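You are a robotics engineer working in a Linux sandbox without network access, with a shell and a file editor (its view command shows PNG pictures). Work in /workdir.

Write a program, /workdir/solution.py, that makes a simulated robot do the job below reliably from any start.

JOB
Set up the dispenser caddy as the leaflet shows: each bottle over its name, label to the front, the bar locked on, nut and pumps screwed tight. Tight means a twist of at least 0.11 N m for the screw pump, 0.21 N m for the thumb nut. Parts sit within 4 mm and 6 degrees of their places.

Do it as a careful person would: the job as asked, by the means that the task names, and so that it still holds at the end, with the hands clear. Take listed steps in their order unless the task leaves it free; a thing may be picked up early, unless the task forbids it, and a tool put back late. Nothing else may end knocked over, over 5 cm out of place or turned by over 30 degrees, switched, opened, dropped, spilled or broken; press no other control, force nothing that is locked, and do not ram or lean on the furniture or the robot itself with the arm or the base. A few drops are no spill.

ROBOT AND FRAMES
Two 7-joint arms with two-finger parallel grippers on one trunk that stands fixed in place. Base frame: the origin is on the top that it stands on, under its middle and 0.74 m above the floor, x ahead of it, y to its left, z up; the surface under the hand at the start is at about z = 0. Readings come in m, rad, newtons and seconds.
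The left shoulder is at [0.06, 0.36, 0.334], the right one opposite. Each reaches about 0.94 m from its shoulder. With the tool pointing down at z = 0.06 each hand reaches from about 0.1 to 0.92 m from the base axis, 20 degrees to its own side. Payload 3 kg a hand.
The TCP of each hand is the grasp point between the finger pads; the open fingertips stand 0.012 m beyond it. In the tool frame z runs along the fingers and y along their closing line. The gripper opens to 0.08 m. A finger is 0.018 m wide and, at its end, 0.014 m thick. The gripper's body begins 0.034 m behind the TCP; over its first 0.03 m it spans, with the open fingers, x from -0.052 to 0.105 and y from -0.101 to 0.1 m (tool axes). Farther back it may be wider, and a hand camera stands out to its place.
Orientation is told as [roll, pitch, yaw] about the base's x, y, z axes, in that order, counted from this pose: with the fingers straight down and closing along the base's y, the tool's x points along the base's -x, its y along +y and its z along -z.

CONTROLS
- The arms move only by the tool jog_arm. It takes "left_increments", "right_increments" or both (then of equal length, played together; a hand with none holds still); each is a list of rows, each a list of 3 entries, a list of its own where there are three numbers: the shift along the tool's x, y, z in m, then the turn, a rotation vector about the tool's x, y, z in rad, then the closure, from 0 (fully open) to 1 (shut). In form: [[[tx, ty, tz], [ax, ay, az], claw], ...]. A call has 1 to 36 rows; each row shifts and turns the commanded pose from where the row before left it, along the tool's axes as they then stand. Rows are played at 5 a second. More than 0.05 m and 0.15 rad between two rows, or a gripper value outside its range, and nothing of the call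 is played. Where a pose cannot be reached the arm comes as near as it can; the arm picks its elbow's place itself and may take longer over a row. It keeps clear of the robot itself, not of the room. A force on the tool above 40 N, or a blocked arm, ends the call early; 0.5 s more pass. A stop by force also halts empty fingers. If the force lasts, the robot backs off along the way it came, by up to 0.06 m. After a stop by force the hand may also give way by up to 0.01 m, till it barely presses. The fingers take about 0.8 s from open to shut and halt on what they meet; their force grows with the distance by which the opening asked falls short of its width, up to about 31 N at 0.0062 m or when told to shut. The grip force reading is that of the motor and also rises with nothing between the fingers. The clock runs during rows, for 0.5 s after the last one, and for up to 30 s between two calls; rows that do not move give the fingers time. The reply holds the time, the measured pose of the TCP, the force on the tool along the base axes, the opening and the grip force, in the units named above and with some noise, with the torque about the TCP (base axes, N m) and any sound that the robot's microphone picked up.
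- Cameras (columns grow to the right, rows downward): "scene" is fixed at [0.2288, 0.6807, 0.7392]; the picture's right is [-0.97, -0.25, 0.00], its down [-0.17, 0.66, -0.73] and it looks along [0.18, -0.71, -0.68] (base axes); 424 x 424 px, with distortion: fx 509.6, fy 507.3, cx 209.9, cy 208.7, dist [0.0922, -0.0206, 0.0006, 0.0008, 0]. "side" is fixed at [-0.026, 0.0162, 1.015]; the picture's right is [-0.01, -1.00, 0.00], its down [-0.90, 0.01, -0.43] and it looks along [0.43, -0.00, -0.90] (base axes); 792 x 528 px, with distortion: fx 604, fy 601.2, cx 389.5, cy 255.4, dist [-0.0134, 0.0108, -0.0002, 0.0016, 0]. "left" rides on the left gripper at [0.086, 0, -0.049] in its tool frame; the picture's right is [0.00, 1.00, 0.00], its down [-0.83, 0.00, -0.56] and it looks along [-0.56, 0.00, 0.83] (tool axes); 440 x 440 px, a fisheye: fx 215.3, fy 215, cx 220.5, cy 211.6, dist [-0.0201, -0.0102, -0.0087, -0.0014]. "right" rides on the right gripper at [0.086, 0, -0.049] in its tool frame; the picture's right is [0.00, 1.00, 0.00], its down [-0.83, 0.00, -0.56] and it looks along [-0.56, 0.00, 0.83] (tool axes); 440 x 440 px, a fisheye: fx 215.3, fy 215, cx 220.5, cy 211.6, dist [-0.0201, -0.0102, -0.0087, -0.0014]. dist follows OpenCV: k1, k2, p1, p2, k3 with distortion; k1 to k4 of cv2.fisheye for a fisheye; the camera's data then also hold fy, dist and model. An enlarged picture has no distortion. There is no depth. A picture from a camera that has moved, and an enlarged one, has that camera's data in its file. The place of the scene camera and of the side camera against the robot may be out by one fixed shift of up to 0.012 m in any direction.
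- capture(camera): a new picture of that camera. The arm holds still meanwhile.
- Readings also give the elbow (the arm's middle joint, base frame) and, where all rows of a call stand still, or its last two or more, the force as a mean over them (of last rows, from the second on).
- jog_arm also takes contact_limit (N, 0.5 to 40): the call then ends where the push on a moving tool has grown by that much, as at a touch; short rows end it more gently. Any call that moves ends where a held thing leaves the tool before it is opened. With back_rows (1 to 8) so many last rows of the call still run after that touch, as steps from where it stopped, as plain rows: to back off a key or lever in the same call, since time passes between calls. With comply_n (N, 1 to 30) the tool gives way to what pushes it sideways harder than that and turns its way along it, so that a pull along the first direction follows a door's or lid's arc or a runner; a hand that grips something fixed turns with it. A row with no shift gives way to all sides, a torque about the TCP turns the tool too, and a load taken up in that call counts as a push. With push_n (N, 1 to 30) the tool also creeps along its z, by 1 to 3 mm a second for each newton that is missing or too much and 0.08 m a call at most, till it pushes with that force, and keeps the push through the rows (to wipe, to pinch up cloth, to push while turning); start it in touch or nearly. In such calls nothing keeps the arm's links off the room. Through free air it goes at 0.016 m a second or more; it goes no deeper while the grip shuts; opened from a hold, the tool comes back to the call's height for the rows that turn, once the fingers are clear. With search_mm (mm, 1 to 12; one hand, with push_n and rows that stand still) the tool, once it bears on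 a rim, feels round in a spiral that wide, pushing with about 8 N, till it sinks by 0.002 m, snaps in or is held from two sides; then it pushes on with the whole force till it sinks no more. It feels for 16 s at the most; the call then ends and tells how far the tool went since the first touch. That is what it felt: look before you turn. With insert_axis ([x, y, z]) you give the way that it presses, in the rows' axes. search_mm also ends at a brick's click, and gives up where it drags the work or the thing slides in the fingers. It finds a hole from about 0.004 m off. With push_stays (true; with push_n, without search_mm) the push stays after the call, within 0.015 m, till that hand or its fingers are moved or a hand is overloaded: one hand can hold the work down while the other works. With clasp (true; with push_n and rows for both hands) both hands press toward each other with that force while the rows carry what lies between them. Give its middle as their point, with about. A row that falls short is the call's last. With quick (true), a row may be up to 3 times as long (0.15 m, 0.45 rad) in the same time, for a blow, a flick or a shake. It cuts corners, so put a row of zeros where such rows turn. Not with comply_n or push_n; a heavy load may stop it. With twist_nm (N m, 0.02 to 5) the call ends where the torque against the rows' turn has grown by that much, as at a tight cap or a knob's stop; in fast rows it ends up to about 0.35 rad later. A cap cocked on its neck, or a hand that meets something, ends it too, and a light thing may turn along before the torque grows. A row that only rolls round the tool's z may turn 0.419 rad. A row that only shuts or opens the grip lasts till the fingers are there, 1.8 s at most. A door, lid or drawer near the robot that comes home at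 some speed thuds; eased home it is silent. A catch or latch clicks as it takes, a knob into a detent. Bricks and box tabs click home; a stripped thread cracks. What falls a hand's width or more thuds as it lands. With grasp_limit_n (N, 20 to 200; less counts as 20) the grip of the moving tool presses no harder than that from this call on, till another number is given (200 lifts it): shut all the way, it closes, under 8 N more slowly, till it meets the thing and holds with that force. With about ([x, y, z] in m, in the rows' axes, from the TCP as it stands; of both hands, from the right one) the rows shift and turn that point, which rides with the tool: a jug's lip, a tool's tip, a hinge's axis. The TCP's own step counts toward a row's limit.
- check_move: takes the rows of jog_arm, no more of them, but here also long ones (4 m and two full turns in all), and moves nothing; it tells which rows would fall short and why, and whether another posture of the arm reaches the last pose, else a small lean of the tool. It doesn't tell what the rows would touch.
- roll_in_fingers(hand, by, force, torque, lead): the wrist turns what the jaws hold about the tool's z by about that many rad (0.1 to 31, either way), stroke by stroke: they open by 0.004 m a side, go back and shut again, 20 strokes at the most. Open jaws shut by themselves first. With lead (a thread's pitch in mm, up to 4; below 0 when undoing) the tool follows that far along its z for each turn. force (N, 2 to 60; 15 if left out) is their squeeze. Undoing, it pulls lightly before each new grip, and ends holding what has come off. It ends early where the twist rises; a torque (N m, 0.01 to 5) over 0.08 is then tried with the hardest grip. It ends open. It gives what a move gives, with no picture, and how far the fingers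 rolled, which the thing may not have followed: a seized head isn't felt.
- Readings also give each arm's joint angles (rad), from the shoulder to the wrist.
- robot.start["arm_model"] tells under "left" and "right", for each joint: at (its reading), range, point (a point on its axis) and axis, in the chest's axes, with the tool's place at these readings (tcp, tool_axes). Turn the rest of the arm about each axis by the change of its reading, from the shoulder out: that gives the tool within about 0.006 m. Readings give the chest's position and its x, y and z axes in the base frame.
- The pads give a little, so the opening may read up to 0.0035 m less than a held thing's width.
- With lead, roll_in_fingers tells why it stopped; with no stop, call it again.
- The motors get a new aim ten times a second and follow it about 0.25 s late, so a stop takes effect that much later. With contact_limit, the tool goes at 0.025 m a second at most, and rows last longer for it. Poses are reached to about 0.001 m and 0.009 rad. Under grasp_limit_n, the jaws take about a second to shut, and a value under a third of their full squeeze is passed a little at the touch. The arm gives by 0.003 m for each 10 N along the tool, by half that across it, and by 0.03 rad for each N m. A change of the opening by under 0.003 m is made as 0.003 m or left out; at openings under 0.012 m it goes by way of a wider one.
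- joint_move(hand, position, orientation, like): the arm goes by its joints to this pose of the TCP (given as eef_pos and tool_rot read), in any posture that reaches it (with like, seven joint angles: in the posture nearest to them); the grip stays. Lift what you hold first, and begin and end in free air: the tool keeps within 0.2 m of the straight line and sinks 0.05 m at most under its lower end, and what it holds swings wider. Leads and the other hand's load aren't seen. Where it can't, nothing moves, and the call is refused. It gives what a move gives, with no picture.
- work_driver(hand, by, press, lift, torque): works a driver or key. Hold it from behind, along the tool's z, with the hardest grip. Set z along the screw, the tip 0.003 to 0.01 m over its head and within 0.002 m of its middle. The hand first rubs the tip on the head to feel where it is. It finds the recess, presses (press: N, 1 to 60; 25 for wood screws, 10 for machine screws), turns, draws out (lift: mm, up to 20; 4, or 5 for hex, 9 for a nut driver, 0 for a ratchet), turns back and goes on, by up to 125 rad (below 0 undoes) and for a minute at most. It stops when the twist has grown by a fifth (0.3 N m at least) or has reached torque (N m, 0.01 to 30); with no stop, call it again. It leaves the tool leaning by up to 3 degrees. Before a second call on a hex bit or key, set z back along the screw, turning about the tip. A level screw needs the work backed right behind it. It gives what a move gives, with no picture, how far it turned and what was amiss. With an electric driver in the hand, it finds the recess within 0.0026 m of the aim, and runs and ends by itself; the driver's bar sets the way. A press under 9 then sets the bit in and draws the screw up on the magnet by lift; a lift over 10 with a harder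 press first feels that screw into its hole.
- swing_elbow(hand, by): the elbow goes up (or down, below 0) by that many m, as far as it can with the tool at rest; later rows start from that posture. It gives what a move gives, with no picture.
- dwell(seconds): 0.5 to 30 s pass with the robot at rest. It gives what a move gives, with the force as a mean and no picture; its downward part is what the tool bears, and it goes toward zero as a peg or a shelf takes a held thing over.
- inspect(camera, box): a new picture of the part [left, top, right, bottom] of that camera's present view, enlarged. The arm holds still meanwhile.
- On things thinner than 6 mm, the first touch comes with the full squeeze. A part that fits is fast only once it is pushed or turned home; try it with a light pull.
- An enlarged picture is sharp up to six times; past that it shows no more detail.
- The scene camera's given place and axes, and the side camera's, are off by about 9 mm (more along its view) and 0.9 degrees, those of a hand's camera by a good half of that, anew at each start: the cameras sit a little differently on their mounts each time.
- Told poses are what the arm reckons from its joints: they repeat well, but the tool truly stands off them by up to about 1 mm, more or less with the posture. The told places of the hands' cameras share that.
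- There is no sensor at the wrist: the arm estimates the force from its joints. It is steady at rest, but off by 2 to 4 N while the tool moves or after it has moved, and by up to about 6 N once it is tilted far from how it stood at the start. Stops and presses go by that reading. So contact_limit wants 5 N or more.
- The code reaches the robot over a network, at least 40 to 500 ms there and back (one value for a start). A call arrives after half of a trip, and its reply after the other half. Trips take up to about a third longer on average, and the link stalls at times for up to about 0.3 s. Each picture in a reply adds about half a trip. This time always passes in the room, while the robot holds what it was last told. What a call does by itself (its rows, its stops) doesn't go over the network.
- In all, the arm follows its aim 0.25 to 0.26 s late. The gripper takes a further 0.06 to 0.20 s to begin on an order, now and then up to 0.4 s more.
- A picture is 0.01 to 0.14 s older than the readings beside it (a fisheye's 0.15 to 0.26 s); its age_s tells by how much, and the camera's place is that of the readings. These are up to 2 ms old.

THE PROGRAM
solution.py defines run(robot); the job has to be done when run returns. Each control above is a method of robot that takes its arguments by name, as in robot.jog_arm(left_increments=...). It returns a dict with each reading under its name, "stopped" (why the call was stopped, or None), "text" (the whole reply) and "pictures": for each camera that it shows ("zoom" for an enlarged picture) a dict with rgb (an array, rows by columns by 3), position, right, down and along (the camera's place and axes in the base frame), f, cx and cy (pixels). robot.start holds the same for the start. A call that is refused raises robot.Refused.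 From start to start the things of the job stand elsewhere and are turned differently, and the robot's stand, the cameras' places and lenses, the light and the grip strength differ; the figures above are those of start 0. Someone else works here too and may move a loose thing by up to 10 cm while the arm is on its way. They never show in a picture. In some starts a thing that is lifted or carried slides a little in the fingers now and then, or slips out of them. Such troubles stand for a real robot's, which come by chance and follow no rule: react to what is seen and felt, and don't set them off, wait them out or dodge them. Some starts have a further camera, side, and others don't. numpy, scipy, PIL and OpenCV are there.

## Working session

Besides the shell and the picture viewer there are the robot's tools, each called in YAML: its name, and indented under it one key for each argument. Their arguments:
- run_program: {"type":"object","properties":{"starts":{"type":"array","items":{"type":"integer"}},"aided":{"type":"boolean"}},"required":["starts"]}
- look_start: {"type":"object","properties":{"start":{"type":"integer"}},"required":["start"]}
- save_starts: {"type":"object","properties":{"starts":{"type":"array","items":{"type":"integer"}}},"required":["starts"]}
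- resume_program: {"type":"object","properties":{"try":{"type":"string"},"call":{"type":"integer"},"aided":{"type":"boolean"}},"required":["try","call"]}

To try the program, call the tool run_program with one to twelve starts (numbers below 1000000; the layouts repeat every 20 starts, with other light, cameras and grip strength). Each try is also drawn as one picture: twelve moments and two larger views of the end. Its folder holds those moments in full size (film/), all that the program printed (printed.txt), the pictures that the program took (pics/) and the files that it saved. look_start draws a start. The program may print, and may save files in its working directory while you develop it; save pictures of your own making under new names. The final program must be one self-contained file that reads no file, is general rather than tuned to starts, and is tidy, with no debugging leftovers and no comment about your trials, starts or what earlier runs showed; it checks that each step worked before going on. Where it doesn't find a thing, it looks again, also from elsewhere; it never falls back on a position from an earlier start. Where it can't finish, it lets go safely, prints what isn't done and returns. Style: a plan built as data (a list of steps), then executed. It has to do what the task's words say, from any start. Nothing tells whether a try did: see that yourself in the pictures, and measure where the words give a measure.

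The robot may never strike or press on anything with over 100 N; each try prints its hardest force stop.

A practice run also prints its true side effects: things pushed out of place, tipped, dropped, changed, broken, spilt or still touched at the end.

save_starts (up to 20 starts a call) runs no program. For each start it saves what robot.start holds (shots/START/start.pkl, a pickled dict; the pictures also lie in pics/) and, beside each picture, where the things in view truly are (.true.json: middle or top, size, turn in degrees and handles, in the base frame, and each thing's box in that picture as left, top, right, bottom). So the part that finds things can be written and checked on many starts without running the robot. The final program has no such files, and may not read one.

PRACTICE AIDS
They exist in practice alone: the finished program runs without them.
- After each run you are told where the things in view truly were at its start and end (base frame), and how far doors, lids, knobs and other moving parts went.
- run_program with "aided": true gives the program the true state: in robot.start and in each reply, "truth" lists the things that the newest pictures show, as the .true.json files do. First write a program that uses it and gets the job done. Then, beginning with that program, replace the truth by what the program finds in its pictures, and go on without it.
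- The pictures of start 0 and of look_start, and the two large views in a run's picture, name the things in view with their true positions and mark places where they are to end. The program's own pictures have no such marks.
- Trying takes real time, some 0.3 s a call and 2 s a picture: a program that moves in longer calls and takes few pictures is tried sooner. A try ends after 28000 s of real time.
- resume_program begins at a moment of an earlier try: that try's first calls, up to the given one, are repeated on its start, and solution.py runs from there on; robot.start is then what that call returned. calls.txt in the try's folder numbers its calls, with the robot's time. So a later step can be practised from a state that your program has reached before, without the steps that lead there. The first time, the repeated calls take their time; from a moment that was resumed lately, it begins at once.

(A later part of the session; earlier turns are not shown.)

```bash
cd /workdir && cat src/e_arm.py src/f_plan.py
```

```text
# ------------------------------------------------------------------- arms

STEADY, SLOW, GENTLE = (0.025, 0.14), (0.005, 0.05), (0.001, 0.02)    # length and angle of a row
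FULL_OPENING = 0.08
LIGHTEST, HARDEST = 20, 200     # limits of the grip
STANDOFF = 0.07     # how far from a part the hand stands ready
ROOMY = 0.02        # the gap to be kept while the arm swings
SIDESTEPS = [0 * Z] + [0.06 * compass(angle) for angle in angles(6)]
OVERHANG = 0.08     # how far the arm may go beyond the right side of the table
PARKING = {'left': frame((0.32, 0.56, 0.52), DOWN), 'right': frame((0.36, -0.36, 0.56), DOWN)}
FLANKS = np.array([(0, -0.08, -0.06), (0, 0.08, -0.06)])    # points of a hand that keep away from the other arm's foot
LEVERS = np.array([0.4, 0.4, 0.3, 0.3, 0.1, 0.15, 0.1])     # about how far each joint moves the hand per radian


class Trouble(Exception):
    """Something did not go as it should."""


def backed(pose, distance=STANDOFF):
    return pose @ frame(-distance * Z)


def line_of(points, count=5):
    """Points spread along the lines that join some points."""
    return np.vstack([np.linspace(a, b, count) for a, b in zip(points, points[1:])])


class Room:
    """What a moving arm has to keep clear of: things, walls and the other arm where that is parked."""

    def __init__(self, scene):
        self.scene = scene
        self.points = np.vstack([apply(thing.pose, thing.shape.skin) for thing in scene.things])
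        self.squares = np.sum(self.points ** 2, 1)
        self.complete = all(thing.pose is not None for thing in scene.members if isinstance(thing, Item))

    def around(self, centre, radius):
        return self.points[self.points @ (2 * centre) - self.squares > centre @ centre - radius ** 2]

    def gap(self, thing):
        """How far a thing is from other things and the walls, up to 0.04."""
        shape = thing.shape
        local = apply(inverse(thing.pose), self.around(thing.middle, shape.radius + 0.04))
        near = local[((local < shape.low - 0.04) | (local > shape.high + 0.04)) @ np.ones(3) == 0]
        return min(shape.distance(near).min() if len(near) else 1, 0.04, self.wall_gap(thing.corners))

    def wall_gap(self, points):
        return min(points[:, 1].min() - self.scene.right + OVERHANG, self.scene.back - points[:, 0].max())

    def arm_gap(self, arm, pose):
        wrist, elbow = arm.joints(pose)
        along = elbow - wrist
        offsets = self.around(wrist + 0.35 * along, 0.25) - wrist
        offsets -= np.clip(offsets @ along / (along @ along), 0, 0.7)[:, None] * along
        apart = np.linalg.norm(arm.skeleton(pose)[:, None] - arm.other.parked_skeleton, axis=2).min()
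        nearest = min(np.linalg.norm(offsets, axis=1).min(initial=1), wrist[2], self.wall_gap(np.array([wrist, elbow])))
        flanks = apply(pose, FLANKS)
        from_foot = np.hypot(*(flanks - arm.other.shoulder).T[:2]) - np.interp(flanks[:, 2], (0.1, 0.15), (0.16, 0.185))
        return min(nearest - 0.07, 0.4 * (apart - 0.212), from_foot.min())

    def clearance(self, arm, poses, opening, load=None, hopeless=0.0):
        """The least gap on a way of the hand; a load is a thing with its pose in the tool's frame."""
        least = 0.04
        for pose in poses:
            hand = hand_at(pose, opening)
            least = min(least, self.gap(hand), self.arm_gap(arm, pose), 4 * hand.corners[:, 2].min())
            if load:
                carried = Thing(load.shape, pose @ load.pose)
                least = min(least, self.gap(carried), carried.corners[:, 2].min())
            if least < hopeless:
                break
        return least


class Linkage:
    """The joints of an arm, from the shoulder to the wrist."""

    def __init__(self, model, chest):
        self.points, self.axes = np.add(model['point'], chest), unit(np.array(model['axis']))
        self.zero, (self.low, self.high) = np.array(model['at']), np.transpose(model['range'])
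        self.sense = np.sign(self.axes[0, 2])
        self.tool = frame(np.add(model['tcp'], chest), Rotation.from_matrix(np.transpose(model['tool_axes'])).as_matrix())

    def forward(self, posture):
        """The tool's pose, and a point and the axis of each joint."""
        pose, points, axes = frame(), [], []
        for point, axis, turn in zip(self.points, self.axes, posture - self.zero):
            points.append(apply(pose, point))
            axes.append(pose[:3, :3] @ axis)
            pose = nudged(pose, np.r_[0, 0, 0, turn * axes[-1]], points[-1])
        return pose @ self.tool, np.array(points), np.array(axes)

    def solve(self, pose, posture):
        """The posture near a given one that reaches a pose with the elbow up, or None."""
        upright = np.array([0, 0, 1, 0, 0.16, 0, 0])
        for _ in range(20):
            tool, points, axes = self.forward(posture)
            miss = step_between(tool, pose, tool[:3, 3]) * np.repeat((300, 60), 3)
            jacobian = np.c_[300 * np.cross(axes, tool[:3, 3] - points), 60 * axes]
            step = np.linalg.solve(jacobian @ jacobian.T + np.diag(upright + 0.05), jacobian @ miss - upright * posture)
            posture = np.clip(posture + step / max(1, 2 * np.abs(step).max()), self.low + 0.06, self.high - 0.06)
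            if np.abs(step).max() < 0.01 and np.linalg.norm(miss) < 0.5:
                return posture if abs(posture[2]) < 0.5 else None
        return None


class Rig:
    """The robot with its newest readings."""

    def __init__(self, robot):
        self.robot, self.readings = robot, dict(robot.start)
        self.arms = {side: Arm(self, side) for side in SHOULDERS}

    def call(self, control, **arguments):
        try:
            reply = getattr(self.robot, control)(**arguments)
        except self.robot.Refused as refusal:
            raise Trouble(f'{control} was refused: {refusal}') from refusal
        self.readings.update(reply)
        return reply


class Arm:
    def __init__(self, rig, side):
        self.rig, self.side, self.shoulder, self.camera = rig, side, SHOULDERS[side], Camera()
        self.closure = float(np.clip(1 - self.opening / FULL_OPENING, 0, 1))
        self.linkage = Linkage(rig.readings['arm_model'][side], rig.readings['chest position'])
        self.held = self.grasp = None

    def reading(self, name):
        return np.array(self.rig.readings[f'{self.side}_{name}'], float)

    @property
    def pose(self):
        return frame(self.reading('eef_pos'), Rotation.from_euler('xyz', self.reading('tool_rot')).as_matrix() @ DOWN)

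    @property
    def opening(self):
        return float(self.reading('gripper_width'))

    @property
    def load(self):
        return self.held and Thing(self.held.shape, inverse(self.grasp))

    @property
    def other(self):
        return next(arm for arm in self.rig.arms.values() if arm is not self)

    @cached_property
    def parked_skeleton(self):
        return self.skeleton(PARKING[self.side])

    def twist(self, pose):
        """How far the wrist is turned from the middle of its range."""
        axes = rotation(-heading(pose[:3, 3] - self.shoulder) * Z) @ pose[:3, :3] @ DOWN
        return wrap(self.linkage.sense * heading(rotation(turn_onto(axes[:, 2], Z)) @ axes[:, 0]) - TURN / 8)

    def posture(self, pose):
        guess = [self.linkage.sense * heading(pose[:3, 3] - self.shoulder), 0, 0, 2.2, 0, 1, -self.twist(pose) - TURN / 8]
        return self.linkage.solve(pose, np.array(guess))

    def joints(self, pose, elbow=None):
        """About where the wrist and the elbow are at a pose."""
        axis = pose[:3, 2]
        flange = pose[:3, 3] - 0.2104 * axis
        outward = compass(heading(flange - self.shoulder)) + 0.3 * Z if elbow is None else flange - elbow
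        wrist = flange - 0.088 * unit(outward - (outward @ axis) * axis)
        span, direction = np.linalg.norm(wrist - self.shoulder), unit(wrist - self.shoulder)
        along = (span ** 2 + 0.3266 ** 2 - 0.3928 ** 2) / (2 * span)
        rise = np.sqrt(max(0.3266 ** 2 - along ** 2, 0)) * unit(Z - direction[2] * direction)
        return wrist, self.shoulder + along * direction + rise

    def skeleton(self, pose):
        wrist, elbow = self.joints(pose)
        return line_of([self.shoulder, elbow, wrist, apply(pose, -0.2 * Z), apply(pose, -0.06 * Z)])

    def strain(self, pose):
        """How awkward a pose is for this arm; infinite where it is out of reach."""
        wrist, twist, lean = self.joints(pose)[0], abs(self.twist(pose)), HALF - tilt_of(pose)
        span, apart = (np.linalg.norm(wrist - self.shoulder * (1, sign, 1)) for sign in (1, -1))
        if twist > 2.6 or lean > 1.05 or not 0.18 < span < 0.715:
            return np.inf
        excess = (twist - 1.9) / 0.6, (0.31 - span) / 0.06, (span - 0.6) / 0.08, (0.48 - apart) / 0.12
        return sum(max(value, 0) ** 2 for value in excess) + 2 * lean ** 2 + 0.5 * span

    def body(self):
        elbow = self.reading('elbow')
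        wrist = self.joints(self.pose, elbow)[0]
        return [hand_at(self.pose, self.opening), limb(self.shoulder, elbow, 0.085), limb(elbow, wrist, 0.075)]

    def perch(self, pose, height, room, opening, load):
        """A pose at a height, with room all round, that is a straight line away; or None."""
        needed = min(0.003, room.clearance(self, [pose], opening) - 0.002)
        for aside in SIDESTEPS:
            top = shifted(pose, max(height - pose[2, 3], 0) * Z + aside)
            line = between(pose, top, 0.02, 1)[::-1]
            if (room.clearance(self, [top], opening, load) > ROOMY
                    and room.clearance(self, line, opening, load if aside.any() else None, needed) > needed
                    and all(self.posture(pose) is not None for pose in line[::3])):
                return top
        return None

    def route(self, start, goal, room, opening, load=None):
        """The lowest clear way, or None: straight to a first pose, by the joints to the last but one, and straight on."""
        for height in (0, 0.08, 0.13, 0.17) * room.complete + (0.21, 0.26, 0.31, 0.37, 0.44):
            last = self.perch(goal, height, room, opening, load)
            first = last is not None and self.perch(start, height, room, opening, load)
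            if not np.ndim(first):
                continue
            midway = self.linkage.forward((self.posture(first) + self.posture(last)) / 2)[0]
            outward = 0.08 * compass(heading(midway[:3, 3] - self.shoulder))
            for detour in ([], [shifted(midway, outward)], [shifted(midway, -outward)]):
                postures = [self.posture(pose) for pose in [first, *detour, last]]
                poses = (self.linkage.forward(posture)[0] for a, b in zip(postures, postures[1:])
                         for posture in np.linspace(a, b, int(np.abs(b - a) @ LEVERS / 0.03) + 2))
                if all(map(np.ndim, postures)) and room.clearance(self, poses, opening, load, ROOMY) > ROOMY:
                    return [first, *detour, last, goal]
        return None

    def travel(self, route):
        self.go(route[:1])
        posture = self.posture(route[0])
        if np.abs(self.reading('joint angles') - posture).max() > 0.25:
            self.swing(route[0], posture)
        for stop in route[1:-1]:
            last, posture = posture, self.posture(stop)
            for halt in np.linspace(last, posture, int(np.abs(posture - last)[:6].max() / 0.7) + 2)[1:-1]:
                self.swing(self.linkage.forward(halt)[0], halt)
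            self.swing(stop, posture)
        self.go(route[-1:])

    def swing(self, pose, posture):
        """Go to a pose by the joints or, where the robot will not, by rows along the same way."""
        orientation = Rotation.from_matrix(pose[:3, :3] @ DOWN).as_euler('xyz')
        try:
            stopped = self.rig.call('joint_move', hand=self.side, position=pose[:3, 3].tolist(),
                                    orientation=orientation.tolist(), like=posture.tolist())['stopped']
        except Trouble:
            way = np.linspace(self.reading('joint angles'), posture, 8)[1:-1]
            stopped = self.move([self.linkage.forward(halt)[0] for halt in way] + [pose], STEADY)
        self.follow_load()
        if stopped:
            raise Trouble(f'the {self.side} arm was stopped: {stopped}')

    def rows(self, poses):
        steps = [inverse(a) @ b for a, b in zip([self.pose] + poses, poses)]
        rows = [[step[:3, 3].round(6).tolist(), rotation_vector(step[:3, :3]).round(6).tolist(), self.closure]
                for step in steps]
        return {f'{self.side}_increments': rows}

    def reaches(self, *poses):
        verdicts = (self.rig.call('check_move', **self.rows([pose]))['text'] for pose in poses)
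        return (all(self.posture(pose) is not None for pose in poses)
                and all('every row is in reach' in text or 'another posture' in text for text in verdicts))

    def move(self, path, pace, **limits):
        """Follow a path; returns why the robot stopped on the way, or None."""
        setbacks = 0
        while path:
            poses = along_path([self.pose] + path, *pace)
            now, path = poses[:36], poses[36:]
            stopped = self.rig.call('jog_arm', **self.rows(now), **limits)['stopped']
            self.follow_load()
            if stopped:
                return stopped
            misses = [np.dot(separation(self.pose, pose), (1, 0.15)) for pose in now]
            if misses[-1] > 0.012:
                setbacks, path = setbacks + 1, now[np.argmin(misses):] + path
                if setbacks > 3:
                    raise Trouble(f'the {self.side} arm cannot get there')
        return None

    def go(self, path, pace=STEADY, **limits):
        if len(path) == 1 and np.dot(separation(self.pose, path[0]), (1, 0.1)) < 0.002:
            return
        stopped = self.move(path, pace, **limits)
        if stopped:
            raise Trouble(f'the {self.side} arm was stopped: {stopped}')

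    def trim(self, pose):
        """Take up what the last move has left over."""
        for _ in range(2):
            if np.dot(separation(self.pose, pose), (1, 0.08)) > 0.0006:
                self.go([pose, pose], SLOW)

    def follow_load(self):
        if self.held:
            item, item.pose = self.held, self.pose @ inverse(self.grasp)
            if abs(self.opening - item.width(self.grasp)) > 0.006 or self.opening < 0.0007:
                self.held = item.pose = None
                raise Trouble(f'the {item.name} has slipped')

    def grip(self, opening, force=HARDEST):
        self.closure = float(1 - opening / FULL_OPENING)
        self.rig.call('jog_arm', **self.rows([self.pose]), grasp_limit_n=force)
        self.rig.call('dwell', seconds=0.6)

    def open(self):
        if self.closure and not self.held:
            self.grip(FULL_OPENING)

    def take(self, part, grasp, force=HARDEST):
        """Go in to a part from where the hand stands ready, and shut the fingers on it."""
        hand = part.pose @ grasp
        if not self.move([backed(hand, STANDOFF - 0.005), backed(hand, 0.01), hand], SLOW, contact_limit=12):
            self.trim(hand)
        if separation(self.pose, hand)[0] > 0.003:
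            raise Trouble(f'the fingers met something on their way to the {part.name}')
        self.shut_on(part, grasp, force)

    def shut_on(self, part, grasp, force):
        self.grip(0, force)
        if abs(self.opening - part.width(grasp)) > 0.004:
            raise Trouble(f'the fingers did not close on the {part.name}')
        self.held, self.grasp = part, inverse(part.pose) @ self.pose

    def turn(self, sweep, pitch, pace=STEADY, **limits):
        """Turn what the fingers hold, pressing lightly and following its thread; returns why the robot stopped, or None."""
        start = self.pose @ frame(0.0008 * Z)
        return self.move([start @ standing(angle * pitch / TURN * Z, angle) for angle in np.linspace(0, sweep, 3)], pace, **limits)

    def loosen(self):
        self.held = None
        if self.closure == 1:
            self.grip(min(self.opening + FINGER_ROOM, FULL_OPENING))

    def let_go(self):
        self.loosen()
        self.move([backed(self.pose)], SLOW, contact_limit=12)

    def abandon(self):
        """Lower what is in the fingers onto whatever is under it, and let go."""
        if self.closure == 1:
            self.held = None
            self.move([shifted(self.pose, -self.pose[2, 3] * Z)], SLOW, contact_limit=7)
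            self.let_go()

    def look(self, points=None):
        """A view of the hand's camera, with the part around some points enlarged."""
        self.rig.call('dwell', seconds=0.6)
        self.follow_load()
        picture = self.rig.call('capture', camera=self.side)['pictures'][self.side]
        view = View(picture, self.camera, [thing for arm in self.rig.arms.values() for thing in arm.body()])
        if points is not None:
            pixels = np.clip(view.project(points), 0, view.size)
            half = int(np.clip(np.ptp(pixels, axis=0).max() / 2 + 12, 37, 150))
            centre = np.clip((pixels.min(0) + pixels.max(0)) / 2, half, view.size - half).astype(int)
            zoom = self.rig.call('inspect', camera=self.side, box=np.r_[centre - half, centre + half].tolist())
            view.detail = View(zoom['pictures']['zoom'], self.camera, view.screens)
        return view


# ---------------------------------------------------------- planning moves

SNUG = 0.0015


@dataclass(eq=False)
class Place:
    """Where a part can be put: a pose on another thing or, with no anchor, on the table."""
    offset: np.ndarray
    anchor: Item = None
    stops: tuple = (0.025,)     # heights above it from which the hand takes aim
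    slack: float = 0.003        # how much higher the part may come to rest
    cost: float = 0.0           # how awkward it is to go on from here
    aside: float = 0.0          # how far the hand steps aside at the first stop to see past the part
    thread: float = 0.0         # how far the part is screwed down from here

    @property
    def pose(self):
        return self.anchor.pose @ self.offset if self.anchor else self.offset

    def entrance(self, grasp):
        return shifted(self.pose, self.stops[0] * Z) @ grasp @ frame(self.aside * Y)

    def threaded(self, pose):
        """A screw part's pose, set upright and no lower than its thread goes."""
        return standing(np.r_[pose[:2, 3], max(pose[2, 3], self.pose[2, 3] - self.thread)], heading(pose[:3, 0]))

    def holds(self, part):
        """Whether a part sits here; a screwed part may have any yaw, and may have sunk along its thread."""
        if part.pose is None or self.anchor.pose is None:
            return False
        step = step_between(self.pose, part.pose, part.pose[:3, 3])
        turn = tilt_of(part.pose) if part.sides > 4 else np.linalg.norm(step[3:])
        return np.hypot(*step[:2]) < 0.004 and -0.0035 - self.thread < step[2] < 0.0035 and turn < 0.1


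def hand_fits(arm, pose, opening, room):
    """How much room the hand has on its way in to a pose, or out of it."""
    return room.clearance(arm, [backed(pose, back) for back in (0, 0.012, 0.025, 0.045, STANDOFF)], opening)


def cramp(gap):
    return max(0.008 - gap, 0) / 0.006 if gap > SNUG else np.inf


def holds_on(part, pose, fineness=1):
    """For each direction from which the hand can come at a part: costs and grasps, the hand's poses in its frame."""
    up, holds = pose[2, :3], []
    first = heading(up) if part.sides > 4 and abs(up[2]) < 0.98 else 0.0
    sides = angles(part.sides * fineness if part.sides > 4 else part.sides)
    for side, lean in itertools.product(first + sides, angles(24 * fineness)):
        axes = rotation(side * Z) @ rotation(lean * Y) @ DOWN
        holds.append([(0.3 * rank + 40 * back, backed(frame(spot, axes), back))
                      for rank, spot in enumerate(part.spots) for back in (0, 0.0025, 0.005, 0.0095)])
    for side, end in itertools.product(first + angles(24 * bool(part.length)), (QUARTER, -QUARTER)):
        holds.append([(3, backed(frame(part.length / 2 * Z, rotation(side * Z) @ rotation(end * X)), 0.0163))])
    return [[(cost + 4 * abs(up @ grasp[:3, 1]), grasp) for cost, grasp in group] for group in holds
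            if up @ group[0][1][:3, 2] < -0.55 and abs(up @ group[0][1][:3, 1]) < 0.6]


def cheapest_first(options, refine):
    """Refine options, each a cost and more, into variants that cost no less; yields these from the cheapest on."""
    waiting, count = [], itertools.count()
    for option in sorted(options, key=lambda option: option[0]) + [(np.inf,)]:
        while waiting and waiting[0][0] <= option[0]:
            yield heapq.heappop(waiting)[2]
        if option[0] == np.inf:
            return
        for variant in refine(*option):
            if variant[0] < np.inf:
                heapq.heappush(waiting, (variant[0], next(count), variant))


def ways_out(part, room):
    """Lists of offsets along which a part comes free of its neighbours, the plainest first."""
    axis = part.pose[:3, 2]
    ways = [[(0.03 - part.shape.low[2]) * axis]] if axis[2] > 0.95 else []
    ways.append([0.04 * Z])
    for distance, direction in itertools.product((0.02, 0.045, 0.075, 0.11), [axis, -axis, *map(compass, angles(12))]):
        slide = 0.003 * Z + distance * direction
        if slide[2] > 0:
            ways.append([0.003 * Z, slide, slide + 0.04 * Z])
    allowed = min(room.gap(part), 0) - 0.0015
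    for way in ways:
        poses = along_path([shifted(part.pose, offset) for offset in [0 * Z] + way + [way[-1] + 0.1 * Z]], 0.005, 1)
        if all(room.gap(Thing(part.shape, pose)) > allowed for pose in poses):
            yield way


def way_to_place(arm, part, grasp, start, place, room):
    """The hand's route with a part to the entrance of a place, or None where it does not fit."""
    hand, entrance = place.pose @ grasp, place.entrance(grasp)
    gap = room.clearance(arm, between(hand, entrance, 0.015, 1), part.width(grasp))
    if min(gap, hand_fits(arm, hand, part.opening(grasp), room)) > SNUG:
        return arm.route(start, entrance, room, part.width(grasp), Thing(part.shape, inverse(grasp)))
    return None


def free_spots(room):
    """For each arm, the two spots of the table within easy reach that have the most room around them."""
    low = room.points[room.points[:, 2] < 0.2, :2]
    for shoulder in SHOULDERS.values():
        spots = np.array([shoulder * (1, 1, 0) + reach * compass(bearing)
                          for reach in np.arange(0.3, 0.56, 0.03) for bearing in np.arange(-1.5, 1.55, 0.1)])
        spots = spots[room.scene.on_table(spots, 0.1)]
        merits = np.array([min(np.linalg.norm(low - spot[:2], axis=1).min(), room.wall_gap(spot[None]) - 0.06, 0.16)
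                           - 0.05 * np.linalg.norm(spot[:2] - (0.35, 0.7 * shoulder[1])) for spot in spots])
        first = spots[merits.argmax()]
        yield from (first, spots[np.argmax(merits - (np.linalg.norm(spots - first, axis=1) < 0.12))])


def rated_places(part, places, onward, room):
    """The places that have room for a part, each with the cost of the best of some onward holds there."""
    places = [place for place in places if place.anchor or np.isclose(place.pose[2, 3], REST_TOP)
              or room.gap(Thing(part.shape, place.pose)) > 0.03]
    for place in places:
        hands = [(cost, arm, place.pose @ grasp) for cost, arm, grasp in onward if cost < np.inf]
        place.cost = min([cost + arm.strain(hand) for cost, arm, hand in hands
                          if abs(hand[2, 1]) < 0.3 and hand[2, 0] > -0.3] + [30])
    return places


def viewpoints(centre):
    """Cost, eye and the hand's poses that put its camera there with a point in view."""
    for azimuth, slant, distance in itertools.product(angles(16), (0.5, 0.8), (0.22, 0.3, 0.4)):
        eye = centre + distance * (np.sin(slant) * compass(azimuth) + np.cos(slant) * Z)
        for dip, skew in ((0, 0), (-0.3, 0), (0.3, 0), (0, -0.6), (0, 0.6)):
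            axes = rotation((azimuth + HALF + skew) * Z) @ rotation((CAMERA_SLANT - slant + dip) * Y) @ DOWN
            yield 5 * distance + abs(dip) + abs(skew), tuple(eye), frame(eye - axes @ CAMERA, axes)


def marks_on(item):
    """Points of an item that are worth seeing, with the directions that they face."""
    if item.sides == 4:
        return map(np.array, zip(*[(grid[i, j], outward) for grid, outward in label_faces(item)
                                   for i in (0, -1) for j in (0, -1)]))
    outward = np.array([compass(angle) for angle in angles(16)])
    return apply(item.pose, item.spots[0] if item.spots else item.shape.middle) + 0.012 * outward, outward
```

```bash
cd /workdir && cat src/d_find.py src/b_models.py
```

```text
# ---------------------------------------------------------- finding things


def freedom(shift, turn, axes=np.eye(3)):
    """How far a thing may be off along and about some axes; a single number counts for all three."""
    return np.kron(np.eye(2), axes) * np.r_[np.ones(3) * shift, np.ones(3) * turn]


RESTING = freedom((0.005, 0.005, 0), (0, 0, 0.15))
LOOSE = freedom(0.005, 0.15)
SEATED = freedom((0.0007, 0.0007, 0), (0, 0, 0.02))
THREADED = freedom((0.0007, 0.0007, 0.003), (0, 0, 0.2))


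@dataclass
class Scene:
    """The things that there are, and where the table ends; walls stand at its right and back."""
    members: list
    left: float = 0.85
    right: float = -0.85
    back: float = 0.78

    @property
    def things(self):
        return [thing for thing in self.members if thing.pose is not None]

    def without(self, *things):
        return replace(self, members=[thing for thing in self.members if thing not in things])

    def on_table(self, points, margin=0.0):
        x, y = points[..., 0], points[..., 1]
        return (x > margin - 0.04) & (x < self.back - margin) & (y > self.right + margin) & (y < self.left - margin)

    def props_up(self, points):
        return any(thing.shape.distance(apply(inverse(thing.pose), points)).min() < 0.004 for thing in self.things)

    def find_sides(self, views):
        xs, ys = np.arange(0.2, 0.45, 0.004), np.arange(-0.85, 0.85, 0.004)
        grid = np.stack(np.meshgrid(xs, ys, 0, indexing='ij'), -1)[:, :, 0]
        votes = np.zeros(grid.shape[:2])
        for view in views:
            seen = view.sees(grid.reshape(-1, 3), self.things).reshape(votes.shape)
            votes += seen * (sample(view.materials['table'], view.project(grid)) - 0.55)
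        across = np.cumsum(votes.sum(0))
        self.right, self.left = ys[across.argmin()], ys[across.argmax()]


@dataclass
class Fit:
    pose: np.ndarray = None
    score: float = 0.0      # what the picture gains by the thing
    support: float = -1.0   # the same per area: from 1 down to -1, where its place is plainly empty
    match: float = 0.0      # the share of its silhouette that has the right colour
    outline: float = 0.0    # the share of its outline that lies on edges
    information: np.ndarray = None

    @property
    def merit(self):
        return self.score * (0.2 + self.outline)

    @property
    def fair(self):
        """Enough to believe in a thing wherever it turns up."""
        return self.support > 0.1 and self.outline > 0.33

    @property
    def present(self):
        """Enough to believe in a thing that was expected here."""
        return self.fair or self.outline > 0.38 and self.match * self.outline > 0.22

    @property
    def good(self):
        return self.match > 0.65 and self.outline > 0.52


class Evidence:
    """What some views say about a shape near a place."""

    def __init__(self, shape, centre, views, scene, reach=0.03):
        self.shape, self.centre, self.views, self.scene = shape, centre, views, scene
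        size = 96 if shape.radius < 0.08 else 176
        self.windows = [Window(view, scene, shape.colours, centre, shape.radius + reach, size) for view in views]

    def rate(self, pose):
        score, right, area = np.sum([window.tally(self.shape, pose) for window in self.windows], 0)
        return Fit(pose, score, score / (area + 5e-5), (right + 3e-5) / (area + 5e-5))

    def climb(self, pose, play, rounds=14):
        """Improve a silhouette by random steps that shrink; the columns of play span the first steps."""
        random, best = np.random.default_rng(0), self.rate(pose)
        for scale in np.geomspace(1, 0.1, rounds):
            for step in scale * random.normal(size=(16, 6)) * (random.random((16, 6)) < 0.6) @ play.T:
                trial = self.rate(nudged(best.pose, step, apply(best.pose, self.shape.middle)))
                best = trial if trial.score > best.score else best
        return best

    def sharpen(self, pose, play):
        """Fit the shape by its edges."""
        thing = Thing(self.shape, pose)
        outline, information = fit_edges(thing, self.views, self.scene, play)
        if self.shape.turned:
            thing.pose = frame(thing.pose[:3, 3], rotation(turn_onto(pose[:3, 2], thing.pose[:3, 2])) @ pose[:3, :3])
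        return replace(self.rate(thing.pose), outline=outline, information=information)

    def settle(self, pose, play):
        """Fit the shape, which is about at a pose: by its edges alone, and by its silhouette first."""
        fits = [self.sharpen(start, play) for start in (pose, self.climb(pose, play, 8).pose)]
        return max(fits, key=lambda fit: fit.outline + 0.15 * fit.support - 8 * separation(pose, fit.pose)[0])

    def follow(self, pose, plays):
        """Fit the shape with the least of some ever wider plays that it needs."""
        best = self.sharpen(pose, plays[0])
        for play in plays[1:]:
            if best.outline < 0.75:
                best = max(best, self.settle(pose, play), key=lambda fit: fit.outline + 0.15 * fit.match + 0.06 * (fit is best))
        return best


def evidence_on(item, views, scene):
    return Evidence(item.shape, item.middle, views, scene.without(item))


def best_of(item, poses, views, scene, play):
    """The fits of the most promising of some poses of an item, and of its twins."""
    known, rated, near_by = [], [], 0.01 + 0.3 * item.shape.radius
    for pose in poses:
        middle = apply(pose, item.shape.middle)
        near = [evidence for evidence in known if np.linalg.norm(evidence.centre - middle) < near_by]
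        if not near and len(known) < 6:
            known.append(Evidence(item.shape, middle, views, scene, near_by + 0.025))
            near = known[-1:]
        if near:
            rated.append((near[0].rate(pose), near[0]))
    if not rated:
        return []
    for keep, rounds in ((12, 4), (3, 12)):
        rated.sort(key=lambda pair: -pair[0].score)
        rated = [(evidence.climb(fit.pose, play, rounds), evidence) for fit, evidence in rated[:keep]]
    best, evidence = max(rated, key=lambda pair: pair[0].score)
    twins = [best.pose @ twin for twin in item.twins]
    twins = [evidence.climb(pose, play, 4) for pose in twins if lowest(item.shape, pose) > -0.008]
    return [evidence.settle(fit.pose, play) for fit in [best] + sorted(twins, key=lambda fit: -fit.score)[:3]]


def locate(item, hints, views, scene):
    """The best fit of an item: as hinted by poses and their play, resting anywhere, or else in any pose at all."""
    def searches():
        yield from hints
        yield seeds(item.shape, item.rests, views, scene), RESTING
        if item.spots:
            yield seeds(item.shape, [], views, scene), LOOSE

    best = Fit()
    for poses, play in searches():
        for fit in best_of(item, poses, views, scene, play):
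            doubted = play is LOOSE and (fit.outline < best.outline + 0.05 or lowest(item.shape, fit.pose) < -0.002)
            if fit.merit > best.merit and not doubted:
                best = fit
        if best.good:
            break
    if item.spots and best.pose is not None:
        free = Evidence(item.shape, apply(best.pose, item.shape.middle), views, scene).settle(best.pose, LOOSE)
        if (free.outline > best.outline + 0.08 and lowest(item.shape, free.pose) > -0.002
                and np.dot(separation(free.pose, best.pose), (1, 0.03)) > 0.003
                and scene.props_up(apply(free.pose, item.shape.skin))):
            return free
    return best


def label_faces(bottle):
    """For each face of a bottle: a grid of points where a label would be, and the way that the face looks."""
    grid = np.stack(np.meshgrid(np.arange(*LABEL[0], 0.0004), -BOTTLE_HALF, np.arange(*LABEL[1], 0.0004)), -1)[0]
    return [(apply(bottle.pose @ turn, grid), -(bottle.pose @ turn)[:3, 1]) for turn in bottle.same]


def lettering(face, view, scene):
    """How strongly a face is patterned, or None where the view does not show it well."""
    grid, outward = face
    seen = view.detail.sees(grid[::4, ::4].reshape(-1, 3), scene.things)
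    if seen.mean() < 0.97 or outward @ unit(view.eye - grid.mean((0, 1))) < 0.3:
        return None
    patch = np.log(sample(view.detail.rgb.mean(2), view.detail.project(grid)) + 20)
    return np.abs(cv2.GaussianBlur(patch, (0, 0), 2) - cv2.GaussianBlur(patch, (0, 0), 7))[6:-6, 6:-6].mean()


def read_label(bottle, views, scene):
    """Turn a bottle's pose so that its front is the labelled face; returns whether that face is known."""
    patterns = []
    for face in label_faces(bottle):
        seen = [value for value in (lettering(face, view, scene) for view in views) if value is not None]
        patterns.append(max(seen, default=LETTERED))
    bottle.pose = bottle.pose @ bottle.same[np.argmax(patterns)]
    return max(patterns) > LETTERED or patterns.count(LETTERED) == 1


def calibrate(camera, item, views, scene):
    """Correct a camera's mount until its views agree on where an item stands; returns how far they still differ."""
    def unpack(values):
        return nudged(frame(), values[:6], 0 * Z), nudged(start, np.r_[values[6:8], 0, 0, 0, values[8]], start[:3, 3])

    def misfits(values):
        error, pose = unpack(values)
        return [step_between(pose, told @ error @ seen, apply(pose, item.shape.middle)) for told, seen, _ in sightings]

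    def residuals(values):
        weighted = [weight @ misfit for (_, _, weight), misfit in zip(sightings, misfits(values))]
        return np.concatenate(weighted + [values[:6] / np.repeat((0.005, 0.01), 3)])

    for play in [RESTING] + [freedom(0.004, 0.02)] * 3 + [freedom(0.002, 0.015)] * 2:
        start, sightings = item.pose, []
        for view in views:
            fit = evidence_on(item, [view], scene).settle(start, play)
            doubt = np.linalg.inv(fit.information + np.eye(6)) + np.diag(np.repeat((0.0005, 0.003), 3) ** 2)
            if play is RESTING:
                doubt += np.diag(np.repeat((0.002, 0.03), 3) ** 2)
            sightings.append((view.told, inverse(view.pose) @ fit.pose, np.linalg.inv(np.linalg.cholesky(doubt))))
        values = least_squares(residuals, np.zeros(9), x_scale=0.01, loss='soft_l1').x
        camera.error, item.pose = unpack(values)
    return max(np.linalg.norm(misfit[:3]) for misfit in misfits(values))


# ------------------------------------------------------------------ models
# Each thing stands on its own z = 0; x runs along the caddy towards the post, -y is the front.

POCKETS = {'shampoo': -0.096, 'conditioner': -0.026, 'body wash': 0.044}
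POST = 0.112
POCKET_FLOOR, CADDY_TOP, POST_TOP, BAR_TOP, STUD_TOP = 0.008, 0.024, 0.098, 0.104, 0.118
BAR_MIDDLE = 0.003
NUT_LOOSE, NUT_PITCH = 0.111, 0.00125
COLLAR_TIGHT, COLLAR_LOOSE, COLLAR_PITCH = 0.108, 0.114, 0.003
TUBE, TUBE_WIDTH = 0.078, 0.005
STAND_HOLES, STAND_TOP = (-0.065, 0.0, 0.065), 0.094
LABEL, LETTERED = ((-0.017, 0.017), (0.029, 0.066)), 0.012
BOTTLE_HALF = 0.023
REST_TOP = 0.012
PUMP_ROLL = 1.17
FINGER_ROOM = 0.011
SHOULDERS = {'left': np.array([0.06, 0.36, 0.334]), 'right': np.array([0.06, -0.36, 0.334])}
CAMERA, CAMERA_SLANT = np.array([0.086, 0, -0.049]), 0.597


def square(half, z, x):
    return np.array([(x + i * half, j * half, z) for i, j in ((-1, -1), (1, -1), (1, 1), (-1, 1))])


def caddy_shape():
    stud = lathe([(0.0039, POST_TOP), (0.0039, STUD_TOP - 0.001), (0.003, STUD_TOP)], 'brass', POST, 16)
    return Shape([box(0.13, 0.034, (0, CADDY_TOP), 'dark'), rod(0.008, CADDY_TOP, POST_TOP, 'brass', POST), stud],
                 [(square(0.0245, CADDY_TOP, x), Z) for x in POCKETS.values()])


def bottle_shape(colour):
    """The upright faces of a white bottle take on the colour of the table: they count as pale."""
    return Shape([box(BOTTLE_HALF, BOTTLE_HALF, (0, 0.090), 'pale' if colour == 'white' else colour, 0.0015),
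                  lathe([(0.011, 0.090), (0.0114, 0.110), (0.0103, 0.112)], colour)], [(ring(0.0088, 0.112), Z)])


def bar_shape():
    holes = [(0.013, x - BAR_MIDDLE) for x in POCKETS.values()] + [(0.0048, POST - BAR_MIDDLE)]
    return Shape([box(0.123, 0.019, (0, 0.006), 'brass')],
                 [(ring(radius, z, x), facing) for radius, x in holes for z, facing in ((0, -Z), (0.006, Z))],
                 [ring(radius - 0.001, 0.003, x) for radius, x in holes])


def nut_shape():
    wheel = lathe([(0.014, 0.007), (0.0148, 0.008), (0.0148, 0.020), (0.014, 0.021)], 'brass')
    return Shape([wheel, rod(0.009, 0, 0.007, 'brass')], [(ring(0.0045, 0), -Z)], turned=True)


def pump_shape():
    """Its z = 0 is the underside of the collar."""
    head = lathe([(0.0085, 0.029), (0.0091, 0.030), (0.0091, 0.0395), (0.0082, 0.041)], 'brass')
    spout = [apply(frame((0, -y, z), rotation((QUARTER + slant) * X)), ring(0.003, 0, sides=12))
             for y, z, slant in ((0.008, 0.0357, 0), (0.0247, 0.0357, 0), (0.0271, 0.0349, 0.63), (0.0291, 0.031, 1.26))]
    return Shape([rod(0.0146, 0, 0.0187, 'brass'), rod(0.004, 0.0187, 0.029, 'brass', sides=12), head,
                  Solid(np.vstack(spout[:2]), 'brass'), Solid(np.vstack(spout[1:]), 'brass'),
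                  rod(TUBE_WIDTH / 2, -TUBE, 0, 'white', sides=12)], spacing=0.003)


def stand_shape():
    walls = [box(xs, 0.024, (0.008, 0.086), 'wood') for xs in ((-0.095, -0.086), (0.086, 0.095))]
    return Shape([box(0.095, 0.045, (0, 0.008), 'wood'), box(0.095, 0.024, (0.086, STAND_TOP), 'wood')] + walls,
                 [(ring(0.004, STAND_TOP, x, 12), Z) for x in STAND_HOLES])


def rest_shape():
    ends = [box(xs, 0.026, (0, 0.012), 'wood') for xs in ((-0.0745, -0.0665), (0.0665, 0.0745))]
    return Shape([box(0.0665, 0.004, (0, 0.012), 'wood')] + ends)


def leaflet_shape():
    outline = ((-0.096, 0), (0.089, 0.265), (0.096, 0))
    return Shape([Solid([(x, y, z) for x in (-0.21, 0.21) for y, z in outline], 'print')], spacing=0.01)


@lru_cache(None)
def hand_shape(millimetres):
    """The gripper at an opening, in the tool's frame."""
    solids = [box(0.021, 0.101, (-0.055, -0.034)), box(0.032, 0.103, (-0.108, -0.048)),
              box((-0.052, -0.03), 0.03, (-0.092, -0.046)), box((0.074, 0.106), 0.015, (-0.078, -0.04)),
              box((0.03, 0.09), 0.009, (-0.13, -0.066)), rod(0.052, -0.26, -0.105, sides=12)]
    for side in (-1, 1):
        def slab(half, inner, outer, z):
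            return [(x, side * (millimetres / 2000 + y), z) for x in (-half, half) for y in (inner, outer)]
        solids += [Solid(slab(0.009, 0, 0.014, 0.012) + slab(0.009, 0, 0.015, -0.007)),
                   Solid(slab(0.0095, 0.007, 0.016, -0.004) + slab(0.0105, 0.017, 0.032, -0.022)),
                   Solid(slab(0.0105, 0.011, 0.032, -0.022) + slab(0.0105, 0.011, 0.034, -0.036))]
    return Shape(solids)


def hand_at(pose, opening):
    return Thing(hand_shape(round(opening * 1000)), pose)


def limb(a, b, radius):
    return Thing(Shape([rod(radius, 0, np.linalg.norm(b - a), sides=8)]), frame(a, rotation(turn_onto(Z, b - a))))


def robot_body():
    """The feet of both arms and the mast between them."""
    foot = Shape([rod(0.07, 0, 0.42, sides=12), box((-0.155, 0.04), 0.095, (0, 0.11))], spacing=0.012)
    mast = Shape([rod(0.055, 0, 0.04, sides=12), box((-0.04, 0.045), 0.035, (0, 0.7))], spacing=0.008)
    return [Thing(foot, frame(shoulder * (1, 1, 0))) for shoulder in SHOULDERS.values()] + [Thing(mast, frame())]


@dataclass(eq=False)
class Item(Thing):
    """A thing on the table, with what is known about finding and handling it."""
    name: str = ''
    rests: tuple = (frame(),)   # the poses in which it rests, but for their place and yaw
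    twins: tuple = ()           # changes of its pose that are hard to tell from afar
    same: tuple = (frame(),)    # changes of its pose that leave its shape as it is
    spots: tuple = ()           # points at which it can be gripped; those well under its z = 0 are on a tube
    sides: int = 0              # how many ways round its z the fingers can close on it
    girth: float = 0.0          # its width between the fingers then
    length: float = 0.0         # the length, up from its z = 0, over which it can also be pinched end to end
    goals: tuple = ()           # the places in which it is to end
    tries: list = field(default_factory=list)   # the arms and poses with which it has been reached for

    def width(self, grasp):
        return self.length if abs(grasp[2, 1]) > 0.7 else TUBE_WIDTH if grasp[2, 3] < -0.015 else self.girth

    def opening(self, grasp):
        return self.width(grasp) + FINGER_ROOM

    def drift(self, pose):
        """How far its parts are from where another pose has them."""
        return np.linalg.norm(apply(pose, self.shape.corners) - self.corners, axis=1).max()

    def tried(self, arm, hand):
        return sum(other is arm and np.dot(separation(pose, hand), (1, 0.1)) < 0.04 for other, pose in self.tries)


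def lying(shape, roll=0.0, slope=0.0):
    """The pose of a shape on the table, its z along -y."""
    pose = spin((QUARTER - slope) * X) @ spin(roll * Z)
    return shifted(pose, -lowest(shape, pose) * Z)


def overturned(shape):
    return frame(shape.high[2] * Z, rotation(HALF * X))


def make_bottle(name, colour):
    shape = bottle_shape(colour)
    return Item(shape, name=name + ' bottle', rests=(frame(), lying(shape)), same=[spin(a * Z) for a in angles(4)],
                spots=[0.085 * Z, 0.07 * Z], sides=4, girth=2 * BOTTLE_HALF)


def make_bar():
    shape = bar_shape()
    return Item(shape, name='bar', rests=(frame(), frame(REST_TOP * Z)), same=(frame(), overturned(shape)),
                twins=[frame(z * Z) @ spin(a * Z) for z in (0, -REST_TOP, REST_TOP) for a in (0, HALF)][1:],
                spots=[np.array([x, 0, 0.004]) for x in (0.006, -0.064, 0.075)], sides=2, girth=0.038)


def make_nut():
    shape = nut_shape()
    rests = frame(), overturned(shape), lying(shape), lying(shape, slope=-TURN / 24), lying(shape, slope=0.63)
    return Item(shape, name='nut', rests=rests, twins=[overturned(shape)], same=[spin(a * Z) for a in angles(12)],
                spots=[0.0145 * Z, 0.0075 * Z], sides=12, girth=0.03)


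def make_pump():
    shape = pump_shape()
    return Item(shape, name='pump', rests=[lying(shape, roll) for roll in (-PUMP_ROLL, PUMP_ROLL)],
                twins=[spin(a * Z) for a in angles(8)[1:]], spots=[z * Z for z in (0.016, 0.01, -0.03, -0.05, -0.068)],
                sides=12, girth=0.0295, length=0.041)
```

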